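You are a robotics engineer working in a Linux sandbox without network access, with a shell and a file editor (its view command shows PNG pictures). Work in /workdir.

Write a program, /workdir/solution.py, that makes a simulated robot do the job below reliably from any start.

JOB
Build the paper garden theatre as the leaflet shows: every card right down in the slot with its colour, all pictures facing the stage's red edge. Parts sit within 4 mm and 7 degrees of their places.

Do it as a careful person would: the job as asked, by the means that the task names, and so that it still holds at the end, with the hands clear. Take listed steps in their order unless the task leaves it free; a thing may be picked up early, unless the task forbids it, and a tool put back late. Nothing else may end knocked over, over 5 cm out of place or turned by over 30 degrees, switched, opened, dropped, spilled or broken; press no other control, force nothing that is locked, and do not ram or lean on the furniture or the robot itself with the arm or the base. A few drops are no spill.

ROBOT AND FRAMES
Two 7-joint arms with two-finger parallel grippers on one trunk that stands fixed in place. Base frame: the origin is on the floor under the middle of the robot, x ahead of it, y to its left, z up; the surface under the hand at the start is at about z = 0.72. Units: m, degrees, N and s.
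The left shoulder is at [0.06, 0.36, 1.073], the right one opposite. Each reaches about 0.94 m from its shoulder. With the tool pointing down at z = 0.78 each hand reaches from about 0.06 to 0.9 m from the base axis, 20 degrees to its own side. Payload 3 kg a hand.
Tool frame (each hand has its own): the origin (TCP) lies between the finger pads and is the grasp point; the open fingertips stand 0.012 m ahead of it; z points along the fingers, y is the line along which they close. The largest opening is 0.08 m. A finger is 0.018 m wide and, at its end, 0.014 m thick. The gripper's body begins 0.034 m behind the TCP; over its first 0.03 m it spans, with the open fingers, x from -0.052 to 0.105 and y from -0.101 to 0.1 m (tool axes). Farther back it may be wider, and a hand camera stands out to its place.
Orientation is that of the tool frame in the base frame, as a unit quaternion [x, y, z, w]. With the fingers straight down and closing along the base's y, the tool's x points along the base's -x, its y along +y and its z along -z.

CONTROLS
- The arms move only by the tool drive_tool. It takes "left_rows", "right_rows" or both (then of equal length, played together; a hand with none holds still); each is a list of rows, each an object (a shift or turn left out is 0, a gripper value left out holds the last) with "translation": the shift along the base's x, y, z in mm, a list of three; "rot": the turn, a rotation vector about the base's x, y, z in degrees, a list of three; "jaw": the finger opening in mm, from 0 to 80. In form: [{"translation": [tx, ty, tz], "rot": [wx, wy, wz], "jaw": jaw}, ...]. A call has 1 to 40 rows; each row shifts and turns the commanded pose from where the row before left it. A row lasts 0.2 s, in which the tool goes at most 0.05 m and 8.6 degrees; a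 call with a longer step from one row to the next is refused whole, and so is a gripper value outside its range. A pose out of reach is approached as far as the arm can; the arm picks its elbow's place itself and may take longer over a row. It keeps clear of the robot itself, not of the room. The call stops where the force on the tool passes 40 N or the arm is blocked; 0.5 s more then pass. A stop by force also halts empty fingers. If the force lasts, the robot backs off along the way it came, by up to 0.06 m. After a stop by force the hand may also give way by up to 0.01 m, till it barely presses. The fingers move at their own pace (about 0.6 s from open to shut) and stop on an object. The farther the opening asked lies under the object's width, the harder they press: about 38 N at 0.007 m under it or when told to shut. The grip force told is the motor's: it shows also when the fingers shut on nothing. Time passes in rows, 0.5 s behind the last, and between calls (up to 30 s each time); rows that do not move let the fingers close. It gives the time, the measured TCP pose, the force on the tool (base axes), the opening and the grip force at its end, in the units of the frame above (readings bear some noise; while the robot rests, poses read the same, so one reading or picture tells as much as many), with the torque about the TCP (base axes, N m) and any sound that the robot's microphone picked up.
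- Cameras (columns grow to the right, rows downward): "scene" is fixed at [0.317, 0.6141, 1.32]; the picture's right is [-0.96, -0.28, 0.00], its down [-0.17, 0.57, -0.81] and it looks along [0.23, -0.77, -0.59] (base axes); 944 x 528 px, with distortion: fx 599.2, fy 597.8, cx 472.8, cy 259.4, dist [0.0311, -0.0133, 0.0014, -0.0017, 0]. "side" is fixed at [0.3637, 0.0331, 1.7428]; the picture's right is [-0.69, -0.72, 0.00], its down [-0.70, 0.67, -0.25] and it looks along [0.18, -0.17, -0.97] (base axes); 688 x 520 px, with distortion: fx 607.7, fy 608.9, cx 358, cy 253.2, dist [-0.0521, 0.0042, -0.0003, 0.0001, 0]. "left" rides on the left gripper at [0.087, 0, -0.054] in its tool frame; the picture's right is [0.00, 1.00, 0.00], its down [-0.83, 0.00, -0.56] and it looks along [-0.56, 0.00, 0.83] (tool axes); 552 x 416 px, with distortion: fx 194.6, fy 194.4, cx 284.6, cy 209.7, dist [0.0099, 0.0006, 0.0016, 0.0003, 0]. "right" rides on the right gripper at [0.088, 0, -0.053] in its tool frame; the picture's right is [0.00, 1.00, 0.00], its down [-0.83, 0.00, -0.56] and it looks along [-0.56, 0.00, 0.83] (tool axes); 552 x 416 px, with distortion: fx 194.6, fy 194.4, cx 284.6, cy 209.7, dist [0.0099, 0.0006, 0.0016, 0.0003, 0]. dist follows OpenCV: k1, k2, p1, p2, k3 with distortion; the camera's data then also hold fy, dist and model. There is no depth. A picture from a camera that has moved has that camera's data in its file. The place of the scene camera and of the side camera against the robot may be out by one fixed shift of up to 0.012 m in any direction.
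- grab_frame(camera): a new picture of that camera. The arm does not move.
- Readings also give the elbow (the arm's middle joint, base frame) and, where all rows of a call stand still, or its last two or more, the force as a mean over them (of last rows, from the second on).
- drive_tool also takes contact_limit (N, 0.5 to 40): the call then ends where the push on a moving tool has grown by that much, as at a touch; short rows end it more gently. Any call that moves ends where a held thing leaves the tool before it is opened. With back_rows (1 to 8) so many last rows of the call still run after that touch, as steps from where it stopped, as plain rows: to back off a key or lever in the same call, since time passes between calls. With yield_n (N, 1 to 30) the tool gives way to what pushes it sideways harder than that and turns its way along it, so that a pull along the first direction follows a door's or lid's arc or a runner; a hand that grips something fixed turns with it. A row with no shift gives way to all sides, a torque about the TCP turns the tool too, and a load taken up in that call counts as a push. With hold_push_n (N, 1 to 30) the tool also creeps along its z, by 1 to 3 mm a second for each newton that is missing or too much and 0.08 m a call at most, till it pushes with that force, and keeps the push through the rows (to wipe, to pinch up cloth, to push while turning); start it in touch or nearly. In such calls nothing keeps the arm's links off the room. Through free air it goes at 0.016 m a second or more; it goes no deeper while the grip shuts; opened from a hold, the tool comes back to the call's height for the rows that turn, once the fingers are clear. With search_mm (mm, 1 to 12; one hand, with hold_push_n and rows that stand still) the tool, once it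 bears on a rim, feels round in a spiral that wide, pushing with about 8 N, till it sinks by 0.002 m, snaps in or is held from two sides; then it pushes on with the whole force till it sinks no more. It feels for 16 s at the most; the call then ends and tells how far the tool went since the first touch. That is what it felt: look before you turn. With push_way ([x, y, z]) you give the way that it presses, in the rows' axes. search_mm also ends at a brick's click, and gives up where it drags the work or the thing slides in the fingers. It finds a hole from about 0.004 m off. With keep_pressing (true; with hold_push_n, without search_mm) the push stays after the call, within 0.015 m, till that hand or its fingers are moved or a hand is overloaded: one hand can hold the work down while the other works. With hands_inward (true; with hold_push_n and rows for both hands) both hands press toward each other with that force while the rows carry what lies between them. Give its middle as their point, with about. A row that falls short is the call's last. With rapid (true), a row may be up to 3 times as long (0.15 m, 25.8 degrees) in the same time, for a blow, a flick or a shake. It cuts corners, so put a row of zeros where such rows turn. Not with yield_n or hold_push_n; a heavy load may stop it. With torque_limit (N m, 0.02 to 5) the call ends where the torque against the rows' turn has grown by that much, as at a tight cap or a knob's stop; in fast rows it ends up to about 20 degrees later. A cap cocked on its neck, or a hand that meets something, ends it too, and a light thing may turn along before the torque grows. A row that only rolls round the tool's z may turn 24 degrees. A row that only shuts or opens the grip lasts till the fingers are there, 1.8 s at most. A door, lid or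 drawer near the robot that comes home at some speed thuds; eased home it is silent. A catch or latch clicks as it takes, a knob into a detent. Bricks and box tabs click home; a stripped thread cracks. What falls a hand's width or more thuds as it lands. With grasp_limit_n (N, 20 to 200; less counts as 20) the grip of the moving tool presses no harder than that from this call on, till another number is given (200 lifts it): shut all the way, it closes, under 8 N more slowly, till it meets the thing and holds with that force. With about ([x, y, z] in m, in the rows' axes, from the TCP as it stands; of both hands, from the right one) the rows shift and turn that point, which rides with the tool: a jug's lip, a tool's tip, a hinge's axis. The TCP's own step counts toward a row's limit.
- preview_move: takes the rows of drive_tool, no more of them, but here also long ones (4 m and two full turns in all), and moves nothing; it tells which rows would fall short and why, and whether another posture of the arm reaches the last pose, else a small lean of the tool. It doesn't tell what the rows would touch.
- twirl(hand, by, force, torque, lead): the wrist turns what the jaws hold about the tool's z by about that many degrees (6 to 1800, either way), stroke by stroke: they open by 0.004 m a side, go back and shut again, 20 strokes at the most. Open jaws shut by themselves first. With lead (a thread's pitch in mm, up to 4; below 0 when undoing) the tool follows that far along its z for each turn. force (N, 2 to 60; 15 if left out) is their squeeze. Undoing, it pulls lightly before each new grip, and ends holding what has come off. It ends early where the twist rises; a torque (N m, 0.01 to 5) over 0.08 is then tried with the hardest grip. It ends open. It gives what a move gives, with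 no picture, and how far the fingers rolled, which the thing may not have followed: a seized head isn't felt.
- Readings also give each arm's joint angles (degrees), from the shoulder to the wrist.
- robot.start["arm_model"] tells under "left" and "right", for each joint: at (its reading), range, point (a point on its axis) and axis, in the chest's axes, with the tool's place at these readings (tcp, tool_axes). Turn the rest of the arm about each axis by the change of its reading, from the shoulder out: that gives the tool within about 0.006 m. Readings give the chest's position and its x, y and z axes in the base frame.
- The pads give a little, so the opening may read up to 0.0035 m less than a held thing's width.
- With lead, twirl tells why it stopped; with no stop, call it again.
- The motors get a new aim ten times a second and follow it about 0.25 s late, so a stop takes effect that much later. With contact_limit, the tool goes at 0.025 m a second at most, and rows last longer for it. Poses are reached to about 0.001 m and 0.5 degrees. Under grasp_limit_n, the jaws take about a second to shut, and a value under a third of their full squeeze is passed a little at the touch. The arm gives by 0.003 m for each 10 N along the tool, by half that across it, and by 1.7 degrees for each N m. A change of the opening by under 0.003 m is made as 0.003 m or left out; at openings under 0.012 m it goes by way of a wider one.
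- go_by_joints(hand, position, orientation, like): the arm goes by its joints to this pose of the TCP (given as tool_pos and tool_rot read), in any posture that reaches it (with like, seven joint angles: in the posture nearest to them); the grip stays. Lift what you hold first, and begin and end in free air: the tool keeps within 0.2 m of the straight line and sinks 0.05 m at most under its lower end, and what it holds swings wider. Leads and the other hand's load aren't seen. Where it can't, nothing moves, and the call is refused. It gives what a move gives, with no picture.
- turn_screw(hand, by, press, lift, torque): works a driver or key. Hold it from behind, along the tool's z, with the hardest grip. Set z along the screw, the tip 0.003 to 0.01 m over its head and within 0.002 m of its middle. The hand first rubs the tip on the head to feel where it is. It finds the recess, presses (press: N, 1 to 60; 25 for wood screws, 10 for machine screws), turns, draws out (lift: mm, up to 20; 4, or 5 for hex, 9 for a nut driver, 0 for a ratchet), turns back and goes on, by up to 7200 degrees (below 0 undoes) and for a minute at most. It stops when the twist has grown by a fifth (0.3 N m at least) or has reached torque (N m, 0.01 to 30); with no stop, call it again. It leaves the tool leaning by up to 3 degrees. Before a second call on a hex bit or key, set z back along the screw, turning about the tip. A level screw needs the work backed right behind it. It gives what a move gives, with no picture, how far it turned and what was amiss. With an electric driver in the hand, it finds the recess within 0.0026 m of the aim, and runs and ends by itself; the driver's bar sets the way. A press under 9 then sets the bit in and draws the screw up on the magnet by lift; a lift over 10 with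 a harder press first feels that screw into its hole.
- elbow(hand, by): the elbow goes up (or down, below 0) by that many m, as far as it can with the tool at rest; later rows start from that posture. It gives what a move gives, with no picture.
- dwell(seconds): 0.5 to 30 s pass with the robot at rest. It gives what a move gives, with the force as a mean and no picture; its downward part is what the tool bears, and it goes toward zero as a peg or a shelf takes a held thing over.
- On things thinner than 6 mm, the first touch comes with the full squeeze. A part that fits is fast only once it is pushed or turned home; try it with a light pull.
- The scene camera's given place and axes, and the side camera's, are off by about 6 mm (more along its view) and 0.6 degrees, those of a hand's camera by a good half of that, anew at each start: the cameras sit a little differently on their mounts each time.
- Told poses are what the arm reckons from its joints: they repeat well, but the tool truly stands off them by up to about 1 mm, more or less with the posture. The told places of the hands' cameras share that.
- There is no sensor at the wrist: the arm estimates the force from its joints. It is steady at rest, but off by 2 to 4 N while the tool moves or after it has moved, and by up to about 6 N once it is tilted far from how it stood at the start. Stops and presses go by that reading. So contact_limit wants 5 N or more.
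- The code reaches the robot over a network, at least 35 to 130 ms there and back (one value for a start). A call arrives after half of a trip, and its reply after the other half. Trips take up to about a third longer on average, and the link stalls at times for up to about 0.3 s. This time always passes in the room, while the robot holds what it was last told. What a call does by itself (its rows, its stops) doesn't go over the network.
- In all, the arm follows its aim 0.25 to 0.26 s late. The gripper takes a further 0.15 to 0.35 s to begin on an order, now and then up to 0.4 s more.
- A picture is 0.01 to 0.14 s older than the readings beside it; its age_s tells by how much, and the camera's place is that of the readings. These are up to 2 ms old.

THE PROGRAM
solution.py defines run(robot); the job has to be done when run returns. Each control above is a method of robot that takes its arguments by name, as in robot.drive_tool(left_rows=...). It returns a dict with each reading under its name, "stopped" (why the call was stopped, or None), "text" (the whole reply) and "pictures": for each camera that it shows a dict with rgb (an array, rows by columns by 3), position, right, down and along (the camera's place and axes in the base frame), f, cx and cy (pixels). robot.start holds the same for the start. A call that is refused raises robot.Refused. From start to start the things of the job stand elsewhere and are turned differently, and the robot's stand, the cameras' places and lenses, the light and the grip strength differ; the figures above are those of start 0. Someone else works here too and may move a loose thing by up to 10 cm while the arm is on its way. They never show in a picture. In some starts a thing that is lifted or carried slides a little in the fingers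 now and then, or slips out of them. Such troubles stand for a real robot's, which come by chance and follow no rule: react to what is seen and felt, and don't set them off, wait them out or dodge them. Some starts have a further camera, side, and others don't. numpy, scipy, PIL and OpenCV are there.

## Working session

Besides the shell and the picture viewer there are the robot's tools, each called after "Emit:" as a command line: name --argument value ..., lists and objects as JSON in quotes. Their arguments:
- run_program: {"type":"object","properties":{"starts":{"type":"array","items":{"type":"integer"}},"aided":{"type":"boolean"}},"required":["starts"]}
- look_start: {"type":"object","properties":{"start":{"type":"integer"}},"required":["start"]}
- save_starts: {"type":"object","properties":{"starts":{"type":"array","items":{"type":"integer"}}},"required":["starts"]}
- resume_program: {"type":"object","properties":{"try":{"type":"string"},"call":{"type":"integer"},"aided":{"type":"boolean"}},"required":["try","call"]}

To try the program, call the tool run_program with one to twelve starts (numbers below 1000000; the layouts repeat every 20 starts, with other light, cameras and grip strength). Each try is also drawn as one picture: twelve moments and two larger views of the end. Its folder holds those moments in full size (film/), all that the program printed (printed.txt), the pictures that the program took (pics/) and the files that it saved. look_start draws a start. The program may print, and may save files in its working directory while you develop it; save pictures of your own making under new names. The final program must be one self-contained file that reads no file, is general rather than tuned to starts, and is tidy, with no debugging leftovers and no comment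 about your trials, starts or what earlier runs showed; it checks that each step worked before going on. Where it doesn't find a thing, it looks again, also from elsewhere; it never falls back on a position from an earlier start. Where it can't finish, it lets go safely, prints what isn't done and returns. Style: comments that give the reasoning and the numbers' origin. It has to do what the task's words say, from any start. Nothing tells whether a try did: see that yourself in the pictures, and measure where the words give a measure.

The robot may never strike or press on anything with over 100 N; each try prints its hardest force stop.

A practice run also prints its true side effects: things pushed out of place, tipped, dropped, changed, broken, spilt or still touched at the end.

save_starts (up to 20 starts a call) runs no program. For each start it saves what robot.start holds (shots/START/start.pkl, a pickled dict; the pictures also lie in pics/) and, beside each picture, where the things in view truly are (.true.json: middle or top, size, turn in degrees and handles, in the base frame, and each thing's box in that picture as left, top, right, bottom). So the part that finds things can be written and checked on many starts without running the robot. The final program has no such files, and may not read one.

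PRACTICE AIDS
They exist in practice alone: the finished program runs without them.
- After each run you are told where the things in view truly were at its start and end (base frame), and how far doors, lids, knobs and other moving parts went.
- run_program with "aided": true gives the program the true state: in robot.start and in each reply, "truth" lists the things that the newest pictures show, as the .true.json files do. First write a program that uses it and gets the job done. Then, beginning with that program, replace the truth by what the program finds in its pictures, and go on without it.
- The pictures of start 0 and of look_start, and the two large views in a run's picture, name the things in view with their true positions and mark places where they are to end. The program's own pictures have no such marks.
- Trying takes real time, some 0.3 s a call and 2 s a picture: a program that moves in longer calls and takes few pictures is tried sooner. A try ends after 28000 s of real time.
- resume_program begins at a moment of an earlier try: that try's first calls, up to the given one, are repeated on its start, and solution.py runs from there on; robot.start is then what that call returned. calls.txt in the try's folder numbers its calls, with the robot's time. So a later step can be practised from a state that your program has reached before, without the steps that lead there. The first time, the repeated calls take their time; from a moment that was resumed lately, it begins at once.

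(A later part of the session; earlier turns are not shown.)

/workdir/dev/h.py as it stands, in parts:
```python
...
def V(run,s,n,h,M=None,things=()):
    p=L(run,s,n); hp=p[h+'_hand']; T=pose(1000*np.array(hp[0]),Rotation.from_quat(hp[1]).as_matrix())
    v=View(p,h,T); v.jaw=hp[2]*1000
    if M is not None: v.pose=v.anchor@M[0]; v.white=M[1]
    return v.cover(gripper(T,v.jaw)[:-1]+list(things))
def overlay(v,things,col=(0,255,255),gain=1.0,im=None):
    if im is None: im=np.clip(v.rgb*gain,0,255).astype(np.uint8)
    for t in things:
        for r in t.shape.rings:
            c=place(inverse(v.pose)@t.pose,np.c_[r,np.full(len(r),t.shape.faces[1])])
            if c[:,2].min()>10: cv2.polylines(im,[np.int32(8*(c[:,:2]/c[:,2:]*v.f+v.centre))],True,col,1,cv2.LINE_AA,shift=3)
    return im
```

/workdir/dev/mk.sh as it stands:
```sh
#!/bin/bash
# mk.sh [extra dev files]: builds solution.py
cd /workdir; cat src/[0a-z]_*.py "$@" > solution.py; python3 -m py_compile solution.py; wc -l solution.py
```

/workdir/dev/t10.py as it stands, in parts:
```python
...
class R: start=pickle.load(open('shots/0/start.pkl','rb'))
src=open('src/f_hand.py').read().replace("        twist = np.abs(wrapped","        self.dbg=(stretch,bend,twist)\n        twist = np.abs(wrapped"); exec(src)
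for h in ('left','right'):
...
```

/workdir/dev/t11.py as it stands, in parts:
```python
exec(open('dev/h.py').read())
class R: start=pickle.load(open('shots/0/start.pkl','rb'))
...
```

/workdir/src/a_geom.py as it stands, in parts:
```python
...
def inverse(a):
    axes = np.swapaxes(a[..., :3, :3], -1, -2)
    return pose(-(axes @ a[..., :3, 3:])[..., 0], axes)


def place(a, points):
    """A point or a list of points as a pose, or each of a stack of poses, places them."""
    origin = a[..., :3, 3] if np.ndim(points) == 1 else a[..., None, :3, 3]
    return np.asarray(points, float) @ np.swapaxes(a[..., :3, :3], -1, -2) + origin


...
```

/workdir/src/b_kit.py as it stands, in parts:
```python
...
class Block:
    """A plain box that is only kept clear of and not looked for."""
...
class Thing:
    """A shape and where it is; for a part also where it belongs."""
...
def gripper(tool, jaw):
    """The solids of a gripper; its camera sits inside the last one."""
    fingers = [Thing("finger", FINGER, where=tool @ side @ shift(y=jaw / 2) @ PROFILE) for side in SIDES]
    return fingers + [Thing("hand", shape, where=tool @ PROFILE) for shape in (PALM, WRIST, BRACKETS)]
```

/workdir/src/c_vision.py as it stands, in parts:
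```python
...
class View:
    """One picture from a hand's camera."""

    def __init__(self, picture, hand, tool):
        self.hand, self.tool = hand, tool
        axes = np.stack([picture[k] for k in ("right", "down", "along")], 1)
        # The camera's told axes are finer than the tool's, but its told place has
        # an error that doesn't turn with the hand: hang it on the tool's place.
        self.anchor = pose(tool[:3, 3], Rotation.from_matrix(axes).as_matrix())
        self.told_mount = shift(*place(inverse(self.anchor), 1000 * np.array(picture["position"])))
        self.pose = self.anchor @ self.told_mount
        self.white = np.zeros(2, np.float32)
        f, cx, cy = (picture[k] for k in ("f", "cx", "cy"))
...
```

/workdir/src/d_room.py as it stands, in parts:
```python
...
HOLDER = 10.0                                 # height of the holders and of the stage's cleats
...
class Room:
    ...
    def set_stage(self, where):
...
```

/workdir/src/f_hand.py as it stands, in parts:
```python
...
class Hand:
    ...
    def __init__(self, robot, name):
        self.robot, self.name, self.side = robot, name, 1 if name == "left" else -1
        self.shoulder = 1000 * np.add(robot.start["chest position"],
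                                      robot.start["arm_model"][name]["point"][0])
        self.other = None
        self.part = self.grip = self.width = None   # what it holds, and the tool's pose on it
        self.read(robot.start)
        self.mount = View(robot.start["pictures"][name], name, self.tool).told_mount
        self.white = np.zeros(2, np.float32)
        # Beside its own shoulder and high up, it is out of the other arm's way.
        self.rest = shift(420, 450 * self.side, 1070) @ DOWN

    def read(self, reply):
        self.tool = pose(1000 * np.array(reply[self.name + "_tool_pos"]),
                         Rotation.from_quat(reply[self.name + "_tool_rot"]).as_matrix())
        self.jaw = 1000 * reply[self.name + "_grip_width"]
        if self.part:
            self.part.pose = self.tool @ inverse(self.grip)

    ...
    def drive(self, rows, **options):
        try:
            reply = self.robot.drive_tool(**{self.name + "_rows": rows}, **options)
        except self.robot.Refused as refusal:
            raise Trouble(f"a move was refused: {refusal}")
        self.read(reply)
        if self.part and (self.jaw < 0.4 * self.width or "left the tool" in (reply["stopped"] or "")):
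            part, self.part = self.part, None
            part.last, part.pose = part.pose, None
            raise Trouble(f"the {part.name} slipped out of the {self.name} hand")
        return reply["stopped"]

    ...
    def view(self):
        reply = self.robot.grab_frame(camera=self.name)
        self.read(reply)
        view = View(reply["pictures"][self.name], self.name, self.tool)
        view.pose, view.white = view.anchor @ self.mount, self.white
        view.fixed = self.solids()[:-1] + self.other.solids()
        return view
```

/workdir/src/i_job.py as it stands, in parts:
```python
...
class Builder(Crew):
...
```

```bash
cd /workdir; python3 - <<'EOF'
s=open('src/f_hand.py').read()
s=s.replace('''        reply = self.robot.grab_frame(camera=self.name)
        self.read(reply)
        view = View(reply["pictures"][self.name], self.name, self.tool)
''','''        view = View(self.robot.grab_frame(camera=self.name)["pictures"][self.name], self.tool)
''').replace('View(robot.start["pictures"][name], name, self.tool)','View(robot.start["pictures"][name], self.tool)')
s=s.replace('''        self.read(reply)
        if self.part and (''','''        self.read(reply)
        self.other.read(reply)
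        if self.part and (''')
open('src/f_hand.py','w').write(s)
s=open('src/c_vision.py').read()
s=s.replace("def __init__(self, picture, hand, tool):\n        self.hand, self.tool = hand, tool","def __init__(self, picture, tool):\n        self.tool, self.fixed = tool, []   # fixed: the hands, as they stood in the way")
open('src/c_vision.py','w').write(s)
s=open('dev/h.py').read()
s=s.replace("View(p,h,T)","View(p,T)")
s+='''
import glob as _g
def load(run,s,n):
    """A Builder and the views of dump n."""
    d=f'/workdir/runs/{run:03d}_start{s}/'; D=pickle.load(open(_g.glob(d+f'm{n:03d}_*.pkl')[0],'rb'))
    class R: start=pickle.load(open('/workdir/shots/0/start.pkl','rb'))
    B=Builder(R); B.room.set_stage(D['stage'])
    for p in B.room.parts: p.pose=D['parts'][p.name]
    for half,w in D['holders']: B.room.fittings.append(Thing('holder',Block(-half,half,0,HOLDER,-8,8),where=w))
    views=[]
    for q,w in zip(D['views'],D['poses']):
        v=View(dict(q['cam'],rgb=cv2.imread(d+f"p{q['n']:03d}.png")[...,::-1]),q['tool']); v.pose=w; v.white=q['white']; v.fixed=gripper(q['tool'],q['jaw'])[:-1]+gripper(*q['other']); v.n=q['n']; views.append(v)
    part=next((p for p in B.room.parts if p.name==D.get('part')),None)
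    return B,views,part,D
def crops(views,things,centre,half=200,gain=1.3):
    out=[]
    for v in views:
        c=place(inverse(v.pose),centre); px=np.int32(np.clip(c[:2]/c[2]*v.f+v.centre,half,v.size-half))
        out.append(overlay(v,things,gain=gain)[px[1]-half:px[1]+half,px[0]-half:px[0]+half])
    return np.hstack(out)
'''
open('dev/h.py','w').write(s)
EOF
dev/mk.sh dev/wrap.py
```

```text
1630 solution.py
```

Emit:
run_program --starts '[0,1]' --aided true

```text
start 0: the program ran to its end; ended at 521 s after 223 calls; force stops 0; side effects: none; picture: runs/010_start0/film.png
truly, at the start (base frame, m): card rose middle [0.465, -0.26, 0.756], turned -90.0 degrees; card tulip middle [0.465, -0.328, 0.757], turned -90.0 degrees; card daisy middle [0.465, -0.396, 0.757], turned -90.0 degrees; card lupin middle [0.465, -0.464, 0.758], turned -90.0 degrees; card toadstool middle [0.54, -0.26, 0.75], turned -90.0 degrees; card bird middle [0.54, -0.328, 0.753], turned -90.0 degrees; card butterfly middle [0.54, -0.396, 0.756], turned -90.0 degrees; card watering can middle [0.54, -0.464, 0.747], turned -90.0 degrees; card clipped tree middle [0.615, -0.26, 0.758], turned -90.0 degrees; card gate middle [0.615, -0.328, 0.749], turned -90.0 degrees; card backdrop middle [0.692, 0.08, 0.782], turned -90.0 degrees; card arch middle [0.518, 0.08, 0.782], turned -90.0 degrees; card arch middle [0.634, 0.08, 0.782], turned -90.0 degrees; card arch middle [0.46, 0.08, 0.782], turned -90.0 degrees; card arch middle [0.576, 0.08, 0.782], turned -90.0 degrees; card comb middle [0.58, 0.195, 0.742], turned 0.0 degrees
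truly, at the end (base frame, m): card rose middle [0.465, -0.26, 0.756], turned -90.0 degrees; card tulip middle [0.465, -0.328, 0.757], turned -90.0 degrees; card daisy middle [0.465, -0.396, 0.757], turned -90.0 degrees; card lupin middle [0.465, -0.464, 0.758], turned -90.0 degrees; card toadstool middle [0.54, -0.26, 0.75], turned -90.0 degrees; card bird middle [0.602, -0.256, 0.752], turned -95.0 degrees; card butterfly middle [0.54, -0.396, 0.756], turned -90.0 degrees; card watering can middle [0.54, -0.464, 0.747], turned -90.0 degrees; card clipped tree middle [0.616, -0.26, 0.758], turned -90.0 degrees; card gate middle [0.615, -0.328, 0.749], turned -90.0 degrees; card backdrop middle [0.692, 0.08, 0.782], turned -90.0 degrees; card arch middle [0.518, 0.08, 0.782], turned -90.0 degrees; card arch middle [0.634, 0.08, 0.782], turned -90.0 degrees; card arch middle [0.46, 0.08, 0.782], turned -90.0 degrees; card arch middle [0.576, 0.08, 0.782], turned -90.0 degrees; card comb middle [0.58, 0.195, 0.742], turned 0.0 degrees
the bird slipped out of the right hand; looking again
the bird is not where it was; looking again
the grip on the bird is 0.0 mm wide, not 3.0; looking again
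the grip on the bird is 0.0 mm wide, not 3.0; looking again
the bird is not where it was; looking again
the grip on the bird is 0.0 mm wide, not 3.0; looking again
the grip on the bird is 0.0 mm wide, not 3.0; looking again
the grip on the bird is 0.0 mm wide, not 16.0; looking again
Not done: bird, tree, butterfly, lupin, tulip, daisy, watering can, toadstool, rose, gate, backdrop, green arch, yellow arch, purple arch, pink arch, right comb, left comb, sign

start 1: the program ran to its end; ended at 653 s after 371 calls; force stops 0; side effects: none; picture: runs/010_start1/film.png
truly, at the start (base frame, m): card rose middle [0.615, -0.16, 0.756], turned -90.0 degrees; card tulip middle [0.615, -0.228, 0.757], turned -90.0 degrees; card daisy middle [0.615, -0.296, 0.757], turned -90.0 degrees; card lupin middle [0.615, -0.364, 0.758], turned -90.0 degrees; card toadstool middle [0.69, -0.16, 0.75], turned -90.0 degrees; card bird middle [0.69, -0.228, 0.753], turned -90.0 degrees; card butterfly middle [0.69, -0.296, 0.756], turned -90.0 degrees; card watering can middle [0.69, -0.364, 0.747], turned -90.0 degrees; card clipped tree middle [0.765, -0.16, 0.758], turned -90.0 degrees; card gate middle [0.765, -0.228, 0.749], turned -90.0 degrees; card backdrop middle [0.842, 0.18, 0.782], turned -90.0 degrees; card arch middle [0.668, 0.18, 0.782], turned -90.0 degrees; card arch middle [0.784, 0.18, 0.782], turned -90.0 degrees; card arch middle [0.61, 0.18, 0.782], turned -90.0 degrees; card arch middle [0.726, 0.18, 0.782], turned -90.0 degrees; card comb middle [0.73, 0.295, 0.742], turned 0.0 degrees
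truly, at the end (base frame, m): card rose middle [0.691, 0.081, 0.756], turned -90.0 degrees; card tulip middle [0.691, 0.013, 0.757], turned -90.0 degrees; card daisy middle [0.691, -0.055, 0.757], turned -90.0 degrees; card lupin middle [0.69, -0.157, 0.741], turned 90.0 degrees; card toadstool middle [0.766, 0.081, 0.75], turned -90.0 degrees; card bird middle [0.881, 0.203, 0.757], turned -90.0 degrees; card butterfly middle [0.724, -0.3, 0.721], turned -96.0 degrees; card watering can middle [0.766, -0.123, 0.747], turned -90.0 degrees; card clipped tree middle [0.881, 0.237, 0.762], turned -90.0 degrees; card gate middle [0.841, 0.012, 0.749], turned -90.0 degrees; card backdrop middle [0.918, 0.42, 0.782], turned -90.0 degrees; card arch middle [0.744, 0.42, 0.782], turned -90.0 degrees; card arch middle [0.86, 0.42, 0.782], turned -90.0 degrees; card arch middle [0.686, 0.42, 0.782], turned -90.0 degrees; card arch middle [0.802, 0.42, 0.782], turned -90.0 degrees; card comb middle [0.806, 0.535, 0.742], turned 0.0 degrees
the bird is 7.9 mm and 2.6 degrees off; looking again
the stage is not where it was; looking again
the stage is not where it was; looking again
the butterfly is not where it was; looking again
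the butterfly is not where it was; looking again
the butterfly is not where it was; looking again
the butterfly is not where it was; looking again
there is no way to get the butterfly from where it is into its slot; looking again
there is no way to get the butterfly from where it is into its slot; looking again
Not done: butterfly, lupin, tulip, daisy, watering can, toadstool, rose, gate, backdrop, green arch, yellow arch, purple arch, pink arch, right comb, left comb, sign
```

```bash
cd /workdir; cut -c1-230 runs/010_start0/log.txt | head -42; echo; cut -c1-230 runs/010_start1/log.txt | head -60
```

```text
[6 10s 22r] stage [ 607.7 -119.8  745.4    0.     0.    -0.3]
[20 44s 42r] calib 1 right 7 [-2.39, 6.74, 3.97, 0.2, 0.06, -0.23] [610.89, -120.63, 745.39, -0.16, -0.18, 0.11] [0.05000000074505806, 0.07999999821186066]
[35 71s 59r] calib 2 left 7 [2.77, 4.37, 1.0, 0.48, 0.11, -0.06] [609.83, -120.26, 743.98, -0.11, -0.02, 0.17] [0.019999999552965164, 0.07999999821186066]
[57 102s 89r] standing 3 9 [('backd', [87.0, 200.0]), ('green', [-91.0, 201.0]), ('yello', [25.0, 201.0]), ('purpl', [-149.0, 201.0]), ('pink ', [-32.0, 200.0])]
[57 102s 92r] standing 4 9 [('right', [-29.0, 360.0]), ('left ', [-29.0, 313.0])]
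[57 102s 94r] standing 5 9 [('sign', [78.0, -290.0])]
[71 141s 127r] standing 6 5 [('bird', [-70.0, -207.0]), ('tree', [5.0, -140.0]), ('butte', [-70.0, -276.0]), ('lupin', [-145.0, -344.0]), ('tulip', [-145.0, -208.0]), ('daisy', [-145.0, -275.0]), ('water', [-71.0, -343.0]), ('toad
[71 141s 128r] calib 7 left 7 [2.84, 4.39, 1.08, 0.5, 0.09, -0.05] [609.82, -120.26, 743.89, -0.1, 0.01, 0.16] [0.019999999552965164, 0.07999999821186066]
[72 158s 134r] calib 8 right 7 [-2.39, 6.73, 4.03, 0.21, 0.06, -0.24] [610.88, -120.63, 745.32, -0.17, -0.18, 0.12] [0.05000000074505806, 0.07999999821186066]
[73 160s 135r] route bird right(0,43) z[ 0. -1.  0.] w3 t0 T0
[79 170s 142r]   measure 9 bird [-0.8 -1.3  1.4 -0.2 -0.2 -0.2] e0.62 c0.52 v0.68 err [0.2 0.7 1.1] true yaw -90.0 tilt 0 z [0.726, 0.781]
[82 175s 145r]   measure 10 bird [-0.  -0.  -0.   0.   1.1 -0. ] e0.60 c0.51 v0.72 err [0.2 0.7 1.1] true yaw -90.0 tilt 0 z [0.726, 0.781]
[87 186s 156r]   took bird jaw 3.0 [-0.   0.  -0.3  0.  -0.1  0. ] [-59.1, 40.7, 56.0, 134.9, -62.8, 37.2, -44.1] err [0.1 0.9 0.5] true yaw -90.0 tilt 0 z [0.751, 0.805]
[89 188s 162r] STOP right stopped in row 6 (right hand): the held thing left the tool; the commanded pose is now the meas None [ 615.1 -203.9  814.7] [-2.8, -0.6, -1.7] 0.0
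[89 188s 162r] PRINT the bird slipped out of the right hand; looking again
[103 218s 191r]   measure 11 bird NONE e0.56 c-0.19 v0.90 err [-47.5  50.9   4.8] true yaw -95.0 tilt 30 z [0.724, 0.78]
[107 223s 195r]   measure 12 bird [ 3.5 24.4 -1.   0.5  0.4  9.8] e0.61 c0.10 v0.98 err [-33.1  42.2  42.5] true yaw -95.0 tilt 30 z [0.724, 0.78]
[107 223s 195r] route bird right(0,43) z[ 0. -1.  0.] w3 t0 T0
[113 229s 199r]   measure 13 bird NONE e0.02 c-0.04 v0.23 err [-33.1  42.2  42.5] true yaw -95.0 tilt 30 z [0.724, 0.78]
[113 229s 199r] PRINT the bird is not where it was; looking again
[126 256s 226r]   measure 14 bird [ -0.2 -12.6   4.5   0.1  13.2   1.2] e0.61 c0.50 v0.90 err [-85.2 100.2  12.7] true yaw -95.0 tilt 30 z [0.724, 0.78]
[126 256s 234r] route bird right(-3,10) z[ 1. -0.  0.] w3 t0 > left(3,46) z[ 0. -1.  0.] w3 t0 T0
[132 273s 243r]   measure 15 bird [ 10.3   0.8  -4.1  -1.4 -19.7   2.9] e0.68 c0.46 v1.00 err [-91.  101.3   4.1] true yaw -95.0 tilt 30 z [0.724, 0.78]
[132 273s 251r] route bird right(-5,10) z[ 1. -0.  0.] w3 t0 > left(3,46) z[ 0. -1.  0.] w3 t0 T0
[134 283s 256r]   measure 16 bird [-0.4 -0.1 -0.3 -0.9  0.7  0.7] e0.63 c0.44 v1.00 err [-91.9 101.1   4.6] true yaw -95.0 tilt 30 z [0.724, 0.78]
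[140 295s 260r] PRINT the grip on the bird is 0.0 mm wide, not 3.0; looking again
[140 295s 268r] route bird right(-5,10) z[ 1. -0.  0.] w3 t0 > left(3,46) z[ 0. -1.  0.] w3 t0 T0
[146 313s 277r]   measure 17 bird [ 2.   3.6  2.4  2.9 10.1  4.6] e0.46 c0.45 v0.87 err [-88.3 104.6   5.9] true yaw -95.0 tilt 30 z [0.724, 0.78]
[146 313s 288r] route bird right(-5,40) z[ 1. -0.  0.] w3 t0 > left(3,10) z[-1. -0.  0.] w3 t0 > right(0,43) z[ 0.2 -1.   0. ] w3 t0 T0
[149 330s 297r]   measure 18 bird [ 0.1  0.4 -0.  -0.1 -0.1 -1. ] e0.53 c0.43 v0.92 err [-88.3 105.1   5.4] true yaw -95.0 tilt 30 z [0.724, 0.78]
[155 342s 302r] PRINT the grip on the bird is 0.0 mm wide, not 3.0; looking again
[155 342s 314r] route bird right(-5,37) z[ 1. -0.  0.] w3 t0 > left(3,10) z[-1. -0.  0.] w3 t0 > right(0,43) z[ 0.2 -1.   0. ] w3 t0 T0
[161 364s 326r]   measure 19 bird NONE e0.05 c0.23 v0.74 err [-88.3 105.1   5.4] true yaw -95.0 tilt 30 z [0.724, 0.78]
[161 364s 326r] PRINT the bird is not where it was; looking again
[175 406s 361r]   measure 20 bird [-23.7   2.7  -0.3   1.5  -2.3  -8.5] e0.66 c0.27 v0.40 err [-86.5  82.7  -5.8] true yaw -95.0 tilt 30 z [0.724, 0.78]
[175 406s 364r] route bird right(11,49) z[-0.5 -0.9  0. ] w3 t0 T0
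[181 423s 373r]   measure 21 bird [ 13.7  11.5   4.8  11.7 -18.8   7.1] e0.51 c0.05 v0.90 err [-97.6  88.8   5.9] true yaw -95.0 tilt 30 z [0.724, 0.78]
[181 423s 377r] route bird right(13,46) z[-0.5 -0.9  0. ] w3 t0 T0
[185 432s 382r]   measure 22 bird [ 0.7 22.   0.8 -2.6 -0.9 -4.2] e0.76 c0.20 v0.79 err [-102.9  109.    13.2] true yaw -95.0 tilt 30 z [0.724, 0.78]
[191 444s 388r] PRINT the grip on the bird is 0.0 mm wide, not 3.0; looking again
[191 444s 390r] route bird right(3,40) z[-0.5 -0.9  0. ] w3 t0 T0
[199 459s 400r]   measure 23 bird [-2.3 16.8 -7.1 -2.8  2.1  2.6] e0.79 c0.04 v0.97 err [-97.3 126.2  19.2] true yaw -95.0 tilt 30 z [0.724, 0.78]

[6 11s 23r] stage [755.8 -19.6 746.9   0.    0.    0.2]
[20 46s 43r] calib 1 right 7 [-1.01, 2.54, 3.28, 0.23, 0.09, 0.21] [759.8, -20.23, 744.42, 0.01, 0.05, -0.04] [0.05999999865889549, 0.09000000357627869]
[35 72s 59r] calib 2 left 7 [0.11, -0.44, 3.74, 0.12, -0.04, -0.43] [760.21, -19.46, 744.63, 0.06, -0.08, 0.09] [0.009999999776482582, 0.05000000074505806]
[62 106s 97r] standing 3 12 [('backd', [83.0, 200.0]), ('green', [-92.0, 201.0]), ('yello', [24.0, 200.0]), ('purpl', [-150.0, 201.0]), ('pink ', [-34.0, 200.0])]
[62 106s 101r] standing 4 12 [('right', [-31.0, 359.0]), ('left ', [-30.0, 313.0])]
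[62 106s 103r] standing 5 12 [('sign', [75.0, -290.0])]
[80 149s 146r] standing 6 8 [('bird', [-71.0, -208.0]), ('tree', [4.0, -141.0]), ('butte', [-72.0, -277.0]), ('lupin', [-147.0, -344.0]), ('tulip', [-146.0, -209.0]), ('daisy', [-146.0, -276.0]), ('water', [-71.0, -344.0]), ('toad
[80 149s 146r] calib 7 left 7 [0.21, -0.38, 3.73, 0.12, -0.09, -0.26] [760.21, -19.62, 744.59, 0.06, -0.05, -0.09] [0.009999999776482582, 0.03999999910593033]
[81 173s 156r] calib 8 right 7 [-1.02, 2.48, 3.35, 0.22, 0.09, 0.21] [759.8, -20.23, 744.34, 0.02, 0.05, -0.04] [0.05999999865889549, 0.09000000357627869]
[82 175s 158r] route bird right(3,46) z[-0.2 -1.   0. ] w3 t0 T3
[88 186s 164r]   measure 9 bird [-0.6 -0.9 -0.7  0.   0.1  0. ] e0.67 c0.50 v0.81 err [-0.4  0.2  0.5] true yaw -90.0 tilt 0 z [0.726, 0.781]
[91 191s 167r]   measure 10 bird [-0.1 -0.1 -0.2 -0.   0.4  0. ] e0.68 c0.49 v0.82 err [-0.3  0.3  0.4] true yaw -90.0 tilt 0 z [0.726, 0.781]
[96 202s 179r]   took bird jaw 2.9 [-0.4  0.   0.2  0.   0.2 -0. ] [-30.5, 50.9, 43.2, 104.6, -36.8, 39.4, -59.6] err [-0.4 -0.8  0.2] true yaw -90.0 tilt 1 z [0.75, 0.806]
[100 206s 193r]   register 11 True [760.06, -19.93, 743.75, 0.03, 0.05, -0.07] e0.85
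[105 212s 211r]   sink 0.9 [-0.1 -0.4] [0.9, 0.8, 0.0] err [-0.3 -0.3 -0.1] true yaw -90.0 tilt 3 z [0.731, 0.786]
[112 221s 218r]   measure 12 bird [-4.4 -3.8 -3.7 -2.3 -0.1  1.1] e0.70 c0.58 v0.74 err [ 4.9  4.1 -2.7] true yaw -90.0 tilt 1 z [0.73, 0.785]
[112 221s 218r] PRINT the bird is 7.9 mm and 2.6 degrees off; looking again
[112 221s 219r] route bird right(3,40) z[-0.5 -0.9  0. ] w3 t3 T0
[116 226s 222r]   measure 13 bird [-0.8 -0.5 -0.6 -0.5  0.5  0.3] e0.68 c0.55 v0.75 err [ 5.7  4.9 -3.3] true yaw -90.0 tilt 1 z [0.73, 0.785]
[118 228s 224r]   measure 14 bird [ 3.4  2.8  3.4  2.8 -1.6 -1.4] e0.67 c0.55 v0.78 err [ 1.   0.9 -0.2] true yaw -90.0 tilt 1 z [0.73, 0.785]
[123 239s 236r]   took bird jaw 2.9 [-0.2  0.  -0.6  0.   0.4 -0. ] [-8.3, 78.7, 50.2, 59.4, -27.6, 45.7, -67.9] err [ 0.5  1.6 -0.4] true yaw -91.0 tilt 3 z [0.754, 0.809]
[127 242s 244r]   register 15 True [760.5, -19.63, 743.89, 0.04, 0.04, -0.09] e0.87
[132 248s 262r]   sink 0.4 [-0.3  0.6] [0.1, 3.3, -0.1] err [ 0.2  1.1 -0.3] true yaw -90.0 tilt 1 z [0.732, 0.787]
[140 258s 269r]   measure 16 bird [-0.2 -0.5  0.2  0.   0.2  0. ] e0.72 c0.54 v0.77 err [0.3 0.6 0.7] true yaw -90.0 tilt 0 z [0.73, 0.785]
[140 258s 269r] HOME bird [0.6 0.2]
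[140 258s 270r] route tree right(3,55) z[-0.3 -0.9  0. ] w3 t0 T3
[146 263s 273r]   measure 17 tree [-0.6  0.7  0.   0.   0.6  0. ] e0.79 c0.57 v0.91 err [-0.3  0.   0.4] true yaw -90.0 tilt 0 z [0.726, 0.789]
[149 266s 276r]   measure 18 tree [-0.1 -0.1 -0.1 -0.   0.2 -0. ] e0.79 c0.57 v0.91 err [-0.1  0.1  0.4] true yaw -90.0 tilt 0 z [0.726, 0.789]
[154 277s 286r]   took tree jaw 2.9 [-0.5  0.  -0.3 -0.   0.2 -0. ] [-23.4, 64.5, 47.5, 82.6, -30.9, 46.4, -65.8] err [ 0.1 -0.2  0.2] true yaw -90.0 tilt 0 z [0.751, 0.814]
[158 281s 297r]   register 19 True [760.15, -19.76, 743.77, 0.05, 0.04, -0.2] e0.52
[163 288s 315r]   sink 1.5 [ 0.2 -0.3] [0.4, 2.1, 1.2] err [-0.1 -0.2  0.9] true yaw -90.0 tilt 3 z [0.732, 0.795]
[170 296s 324r]   measure 20 tree [-0.  -0.1  0.8  0.  -0.9  0. ] e0.83 c0.49 v0.85 err [-0.6  0.2  0.3] true yaw -90.0 tilt 0 z [0.73, 0.793]
[170 296s 324r] HOME tree [0.8 0.9]
[170 296s 325r] route butterfly right(3,52) z[ 0. -1.  0.] w3 t0 T0
[178 307s 332r]   measure 21 butterfly [ 0.1 -0.2 -1.2  0.  -1.   0.1] e0.61 c0.55 v0.66 err [-1.2 -0.2  1.2] true yaw -90.0 tilt 0 z [0.726, 0.787]
[181 312s 335r]   measure 22 butterfly [-0.7 -0.7 -1.   0.   1.8 -0. ] e0.63 c0.56 v0.72 err [-0.2  0.4  0.5] true yaw -90.0 tilt 0 z [0.726, 0.787]
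[186 323s 346r]   took butterfly jaw 2.9 [-0.   0.   0.3  0.  -0.2  0. ] [-30.1, 45.7, 38.0, 105.6, -39.7, 42.9, -59.0] err [-0.3  0.6  0.7] true yaw -91.0 tilt 0 z [0.751, 0.812]
[188 326s 361r]   register 23 False [760.15, -19.76, 743.77, 0.05, 0.04, -0.2] e-0.02
[188 326s 361r] PRINT the stage is not where it was; looking again
[192 334s 382r]   sink -1.8 [ 0.9 -0.3] [-0.1, 2.8, 1.2] err [-0.3  0.6  0.4] true yaw -93.0 tilt 0 z [0.725, 0.786]
[194 337s 385r] route butterfly right(3,52) z[ 0. -1.  0.] w3 t0 T0
[201 349s 392r]   measure 24 butterfly [ 0.6 -4.3  0.3 -0.1 -1.8  0.3] e0.63 c0.56 v0.64 err [-0.6  0.1  1.1] true yaw -94.0 tilt 0 z [0.72, 0.781]
[201 349s 393r] route butterfly right(3,52) z[ 0. -1.  0.] w3 t0 T0
[204 351s 395r]   measure 25 butterfly [-0.4 -0.4 -0.6 -0.   0.8  0. ] e0.66 c0.61 v0.67 err [-0.   0.5  0.7] true yaw -94.0 tilt 0 z [0.72, 0.781]
[209 362s 407r]   took butterfly jaw 2.9 [ 0.3  0.  -0.2  0.  -0.2  0. ] [-30.2, 46.5, 37.9, 105.4, -40.5, 42.9, -55.2] err [-0.2 -0.1  0. ] true yaw -95.0 tilt 0 z [0.744, 0.805]
[212 366s 420r]   register 26 False [760.15, -19.76, 743.77, 0.05, 0.04, -0.2] e-0.02
[212 366s 420r] PRINT the stage is not where it was; looking again
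[217 375s 451r] STOP right stopped in row 5 (right hand): the force on the tool changed by as much as was asked; the comma None [ 689.1 -300.   772.6] [0.7, 3.6, 1.7] 0.0029
[217 375s 451r]   sink -0.1 [ 0. -0.] [0.7, 3.6, 1.7] err [0.4 0.1 1. ] true yaw -95.0 tilt 0 z [0.72, 0.781]
[219 377s 454r] route butterfly right(3,52) z[ 0. -1.  0.] w3 t0 T0
[226 388s 460r]   measure 27 butterfly NONE e0.01 c-0.43 v0.74 err [-34.6   3.1  30. ] true yaw -96.0 tilt 90 z [0.72, 0.723]
[226 388s 460r] PRINT the butterfly is not where it was; looking again
[237 410s 484r]   measure 28 butterfly NONE e0.23 c-0.45 v1.00 err [114.3  35.3  64.3] true yaw -96.0 tilt 90 z [0.72, 0.723]
[241 414s 487r]   measure 29 butterfly NONE e0.34 c-0.25 v0.99 err [118.7  47.   60.4] true yaw -96.0 tilt 90 z [0.72, 0.723]
[245 417s 490r]   measure 30 butterfly NONE e0.38 c-0.52 v1.00 err [113.7  59.9  48.6] true yaw -96.0 tilt 90 z [0.72, 0.723]
[259 448s 520r]   measure 31 butterfly NONE e0.32 c-0.30 v0.81 err [-117.3  -52.6  105.4] true yaw -96.0 tilt 90 z [0.72, 0.723]
[264 454s 524r]   measure 32 butterfly [-3.7 11.1  0.7  2.5 -1.3 -1.7] e0.74 c0.26 v0.49 err [-195.1 -107.1   42.7] true yaw -96.0 tilt 90 z [0.72, 0.723]
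[264 454s 524r] route butterfly right(3,52) z[-0.2 -1.   0. ] w3 t0 T0
[270 464s 530r]   measure 33 butterfly NONE e-0.00 c0.05 v0.92 err [-195.1 -107.1   42.7] true yaw -96.0 tilt 90 z [0.72, 0.723]
[270 464s 530r] PRINT the butterfly is not where it was; looking again
```

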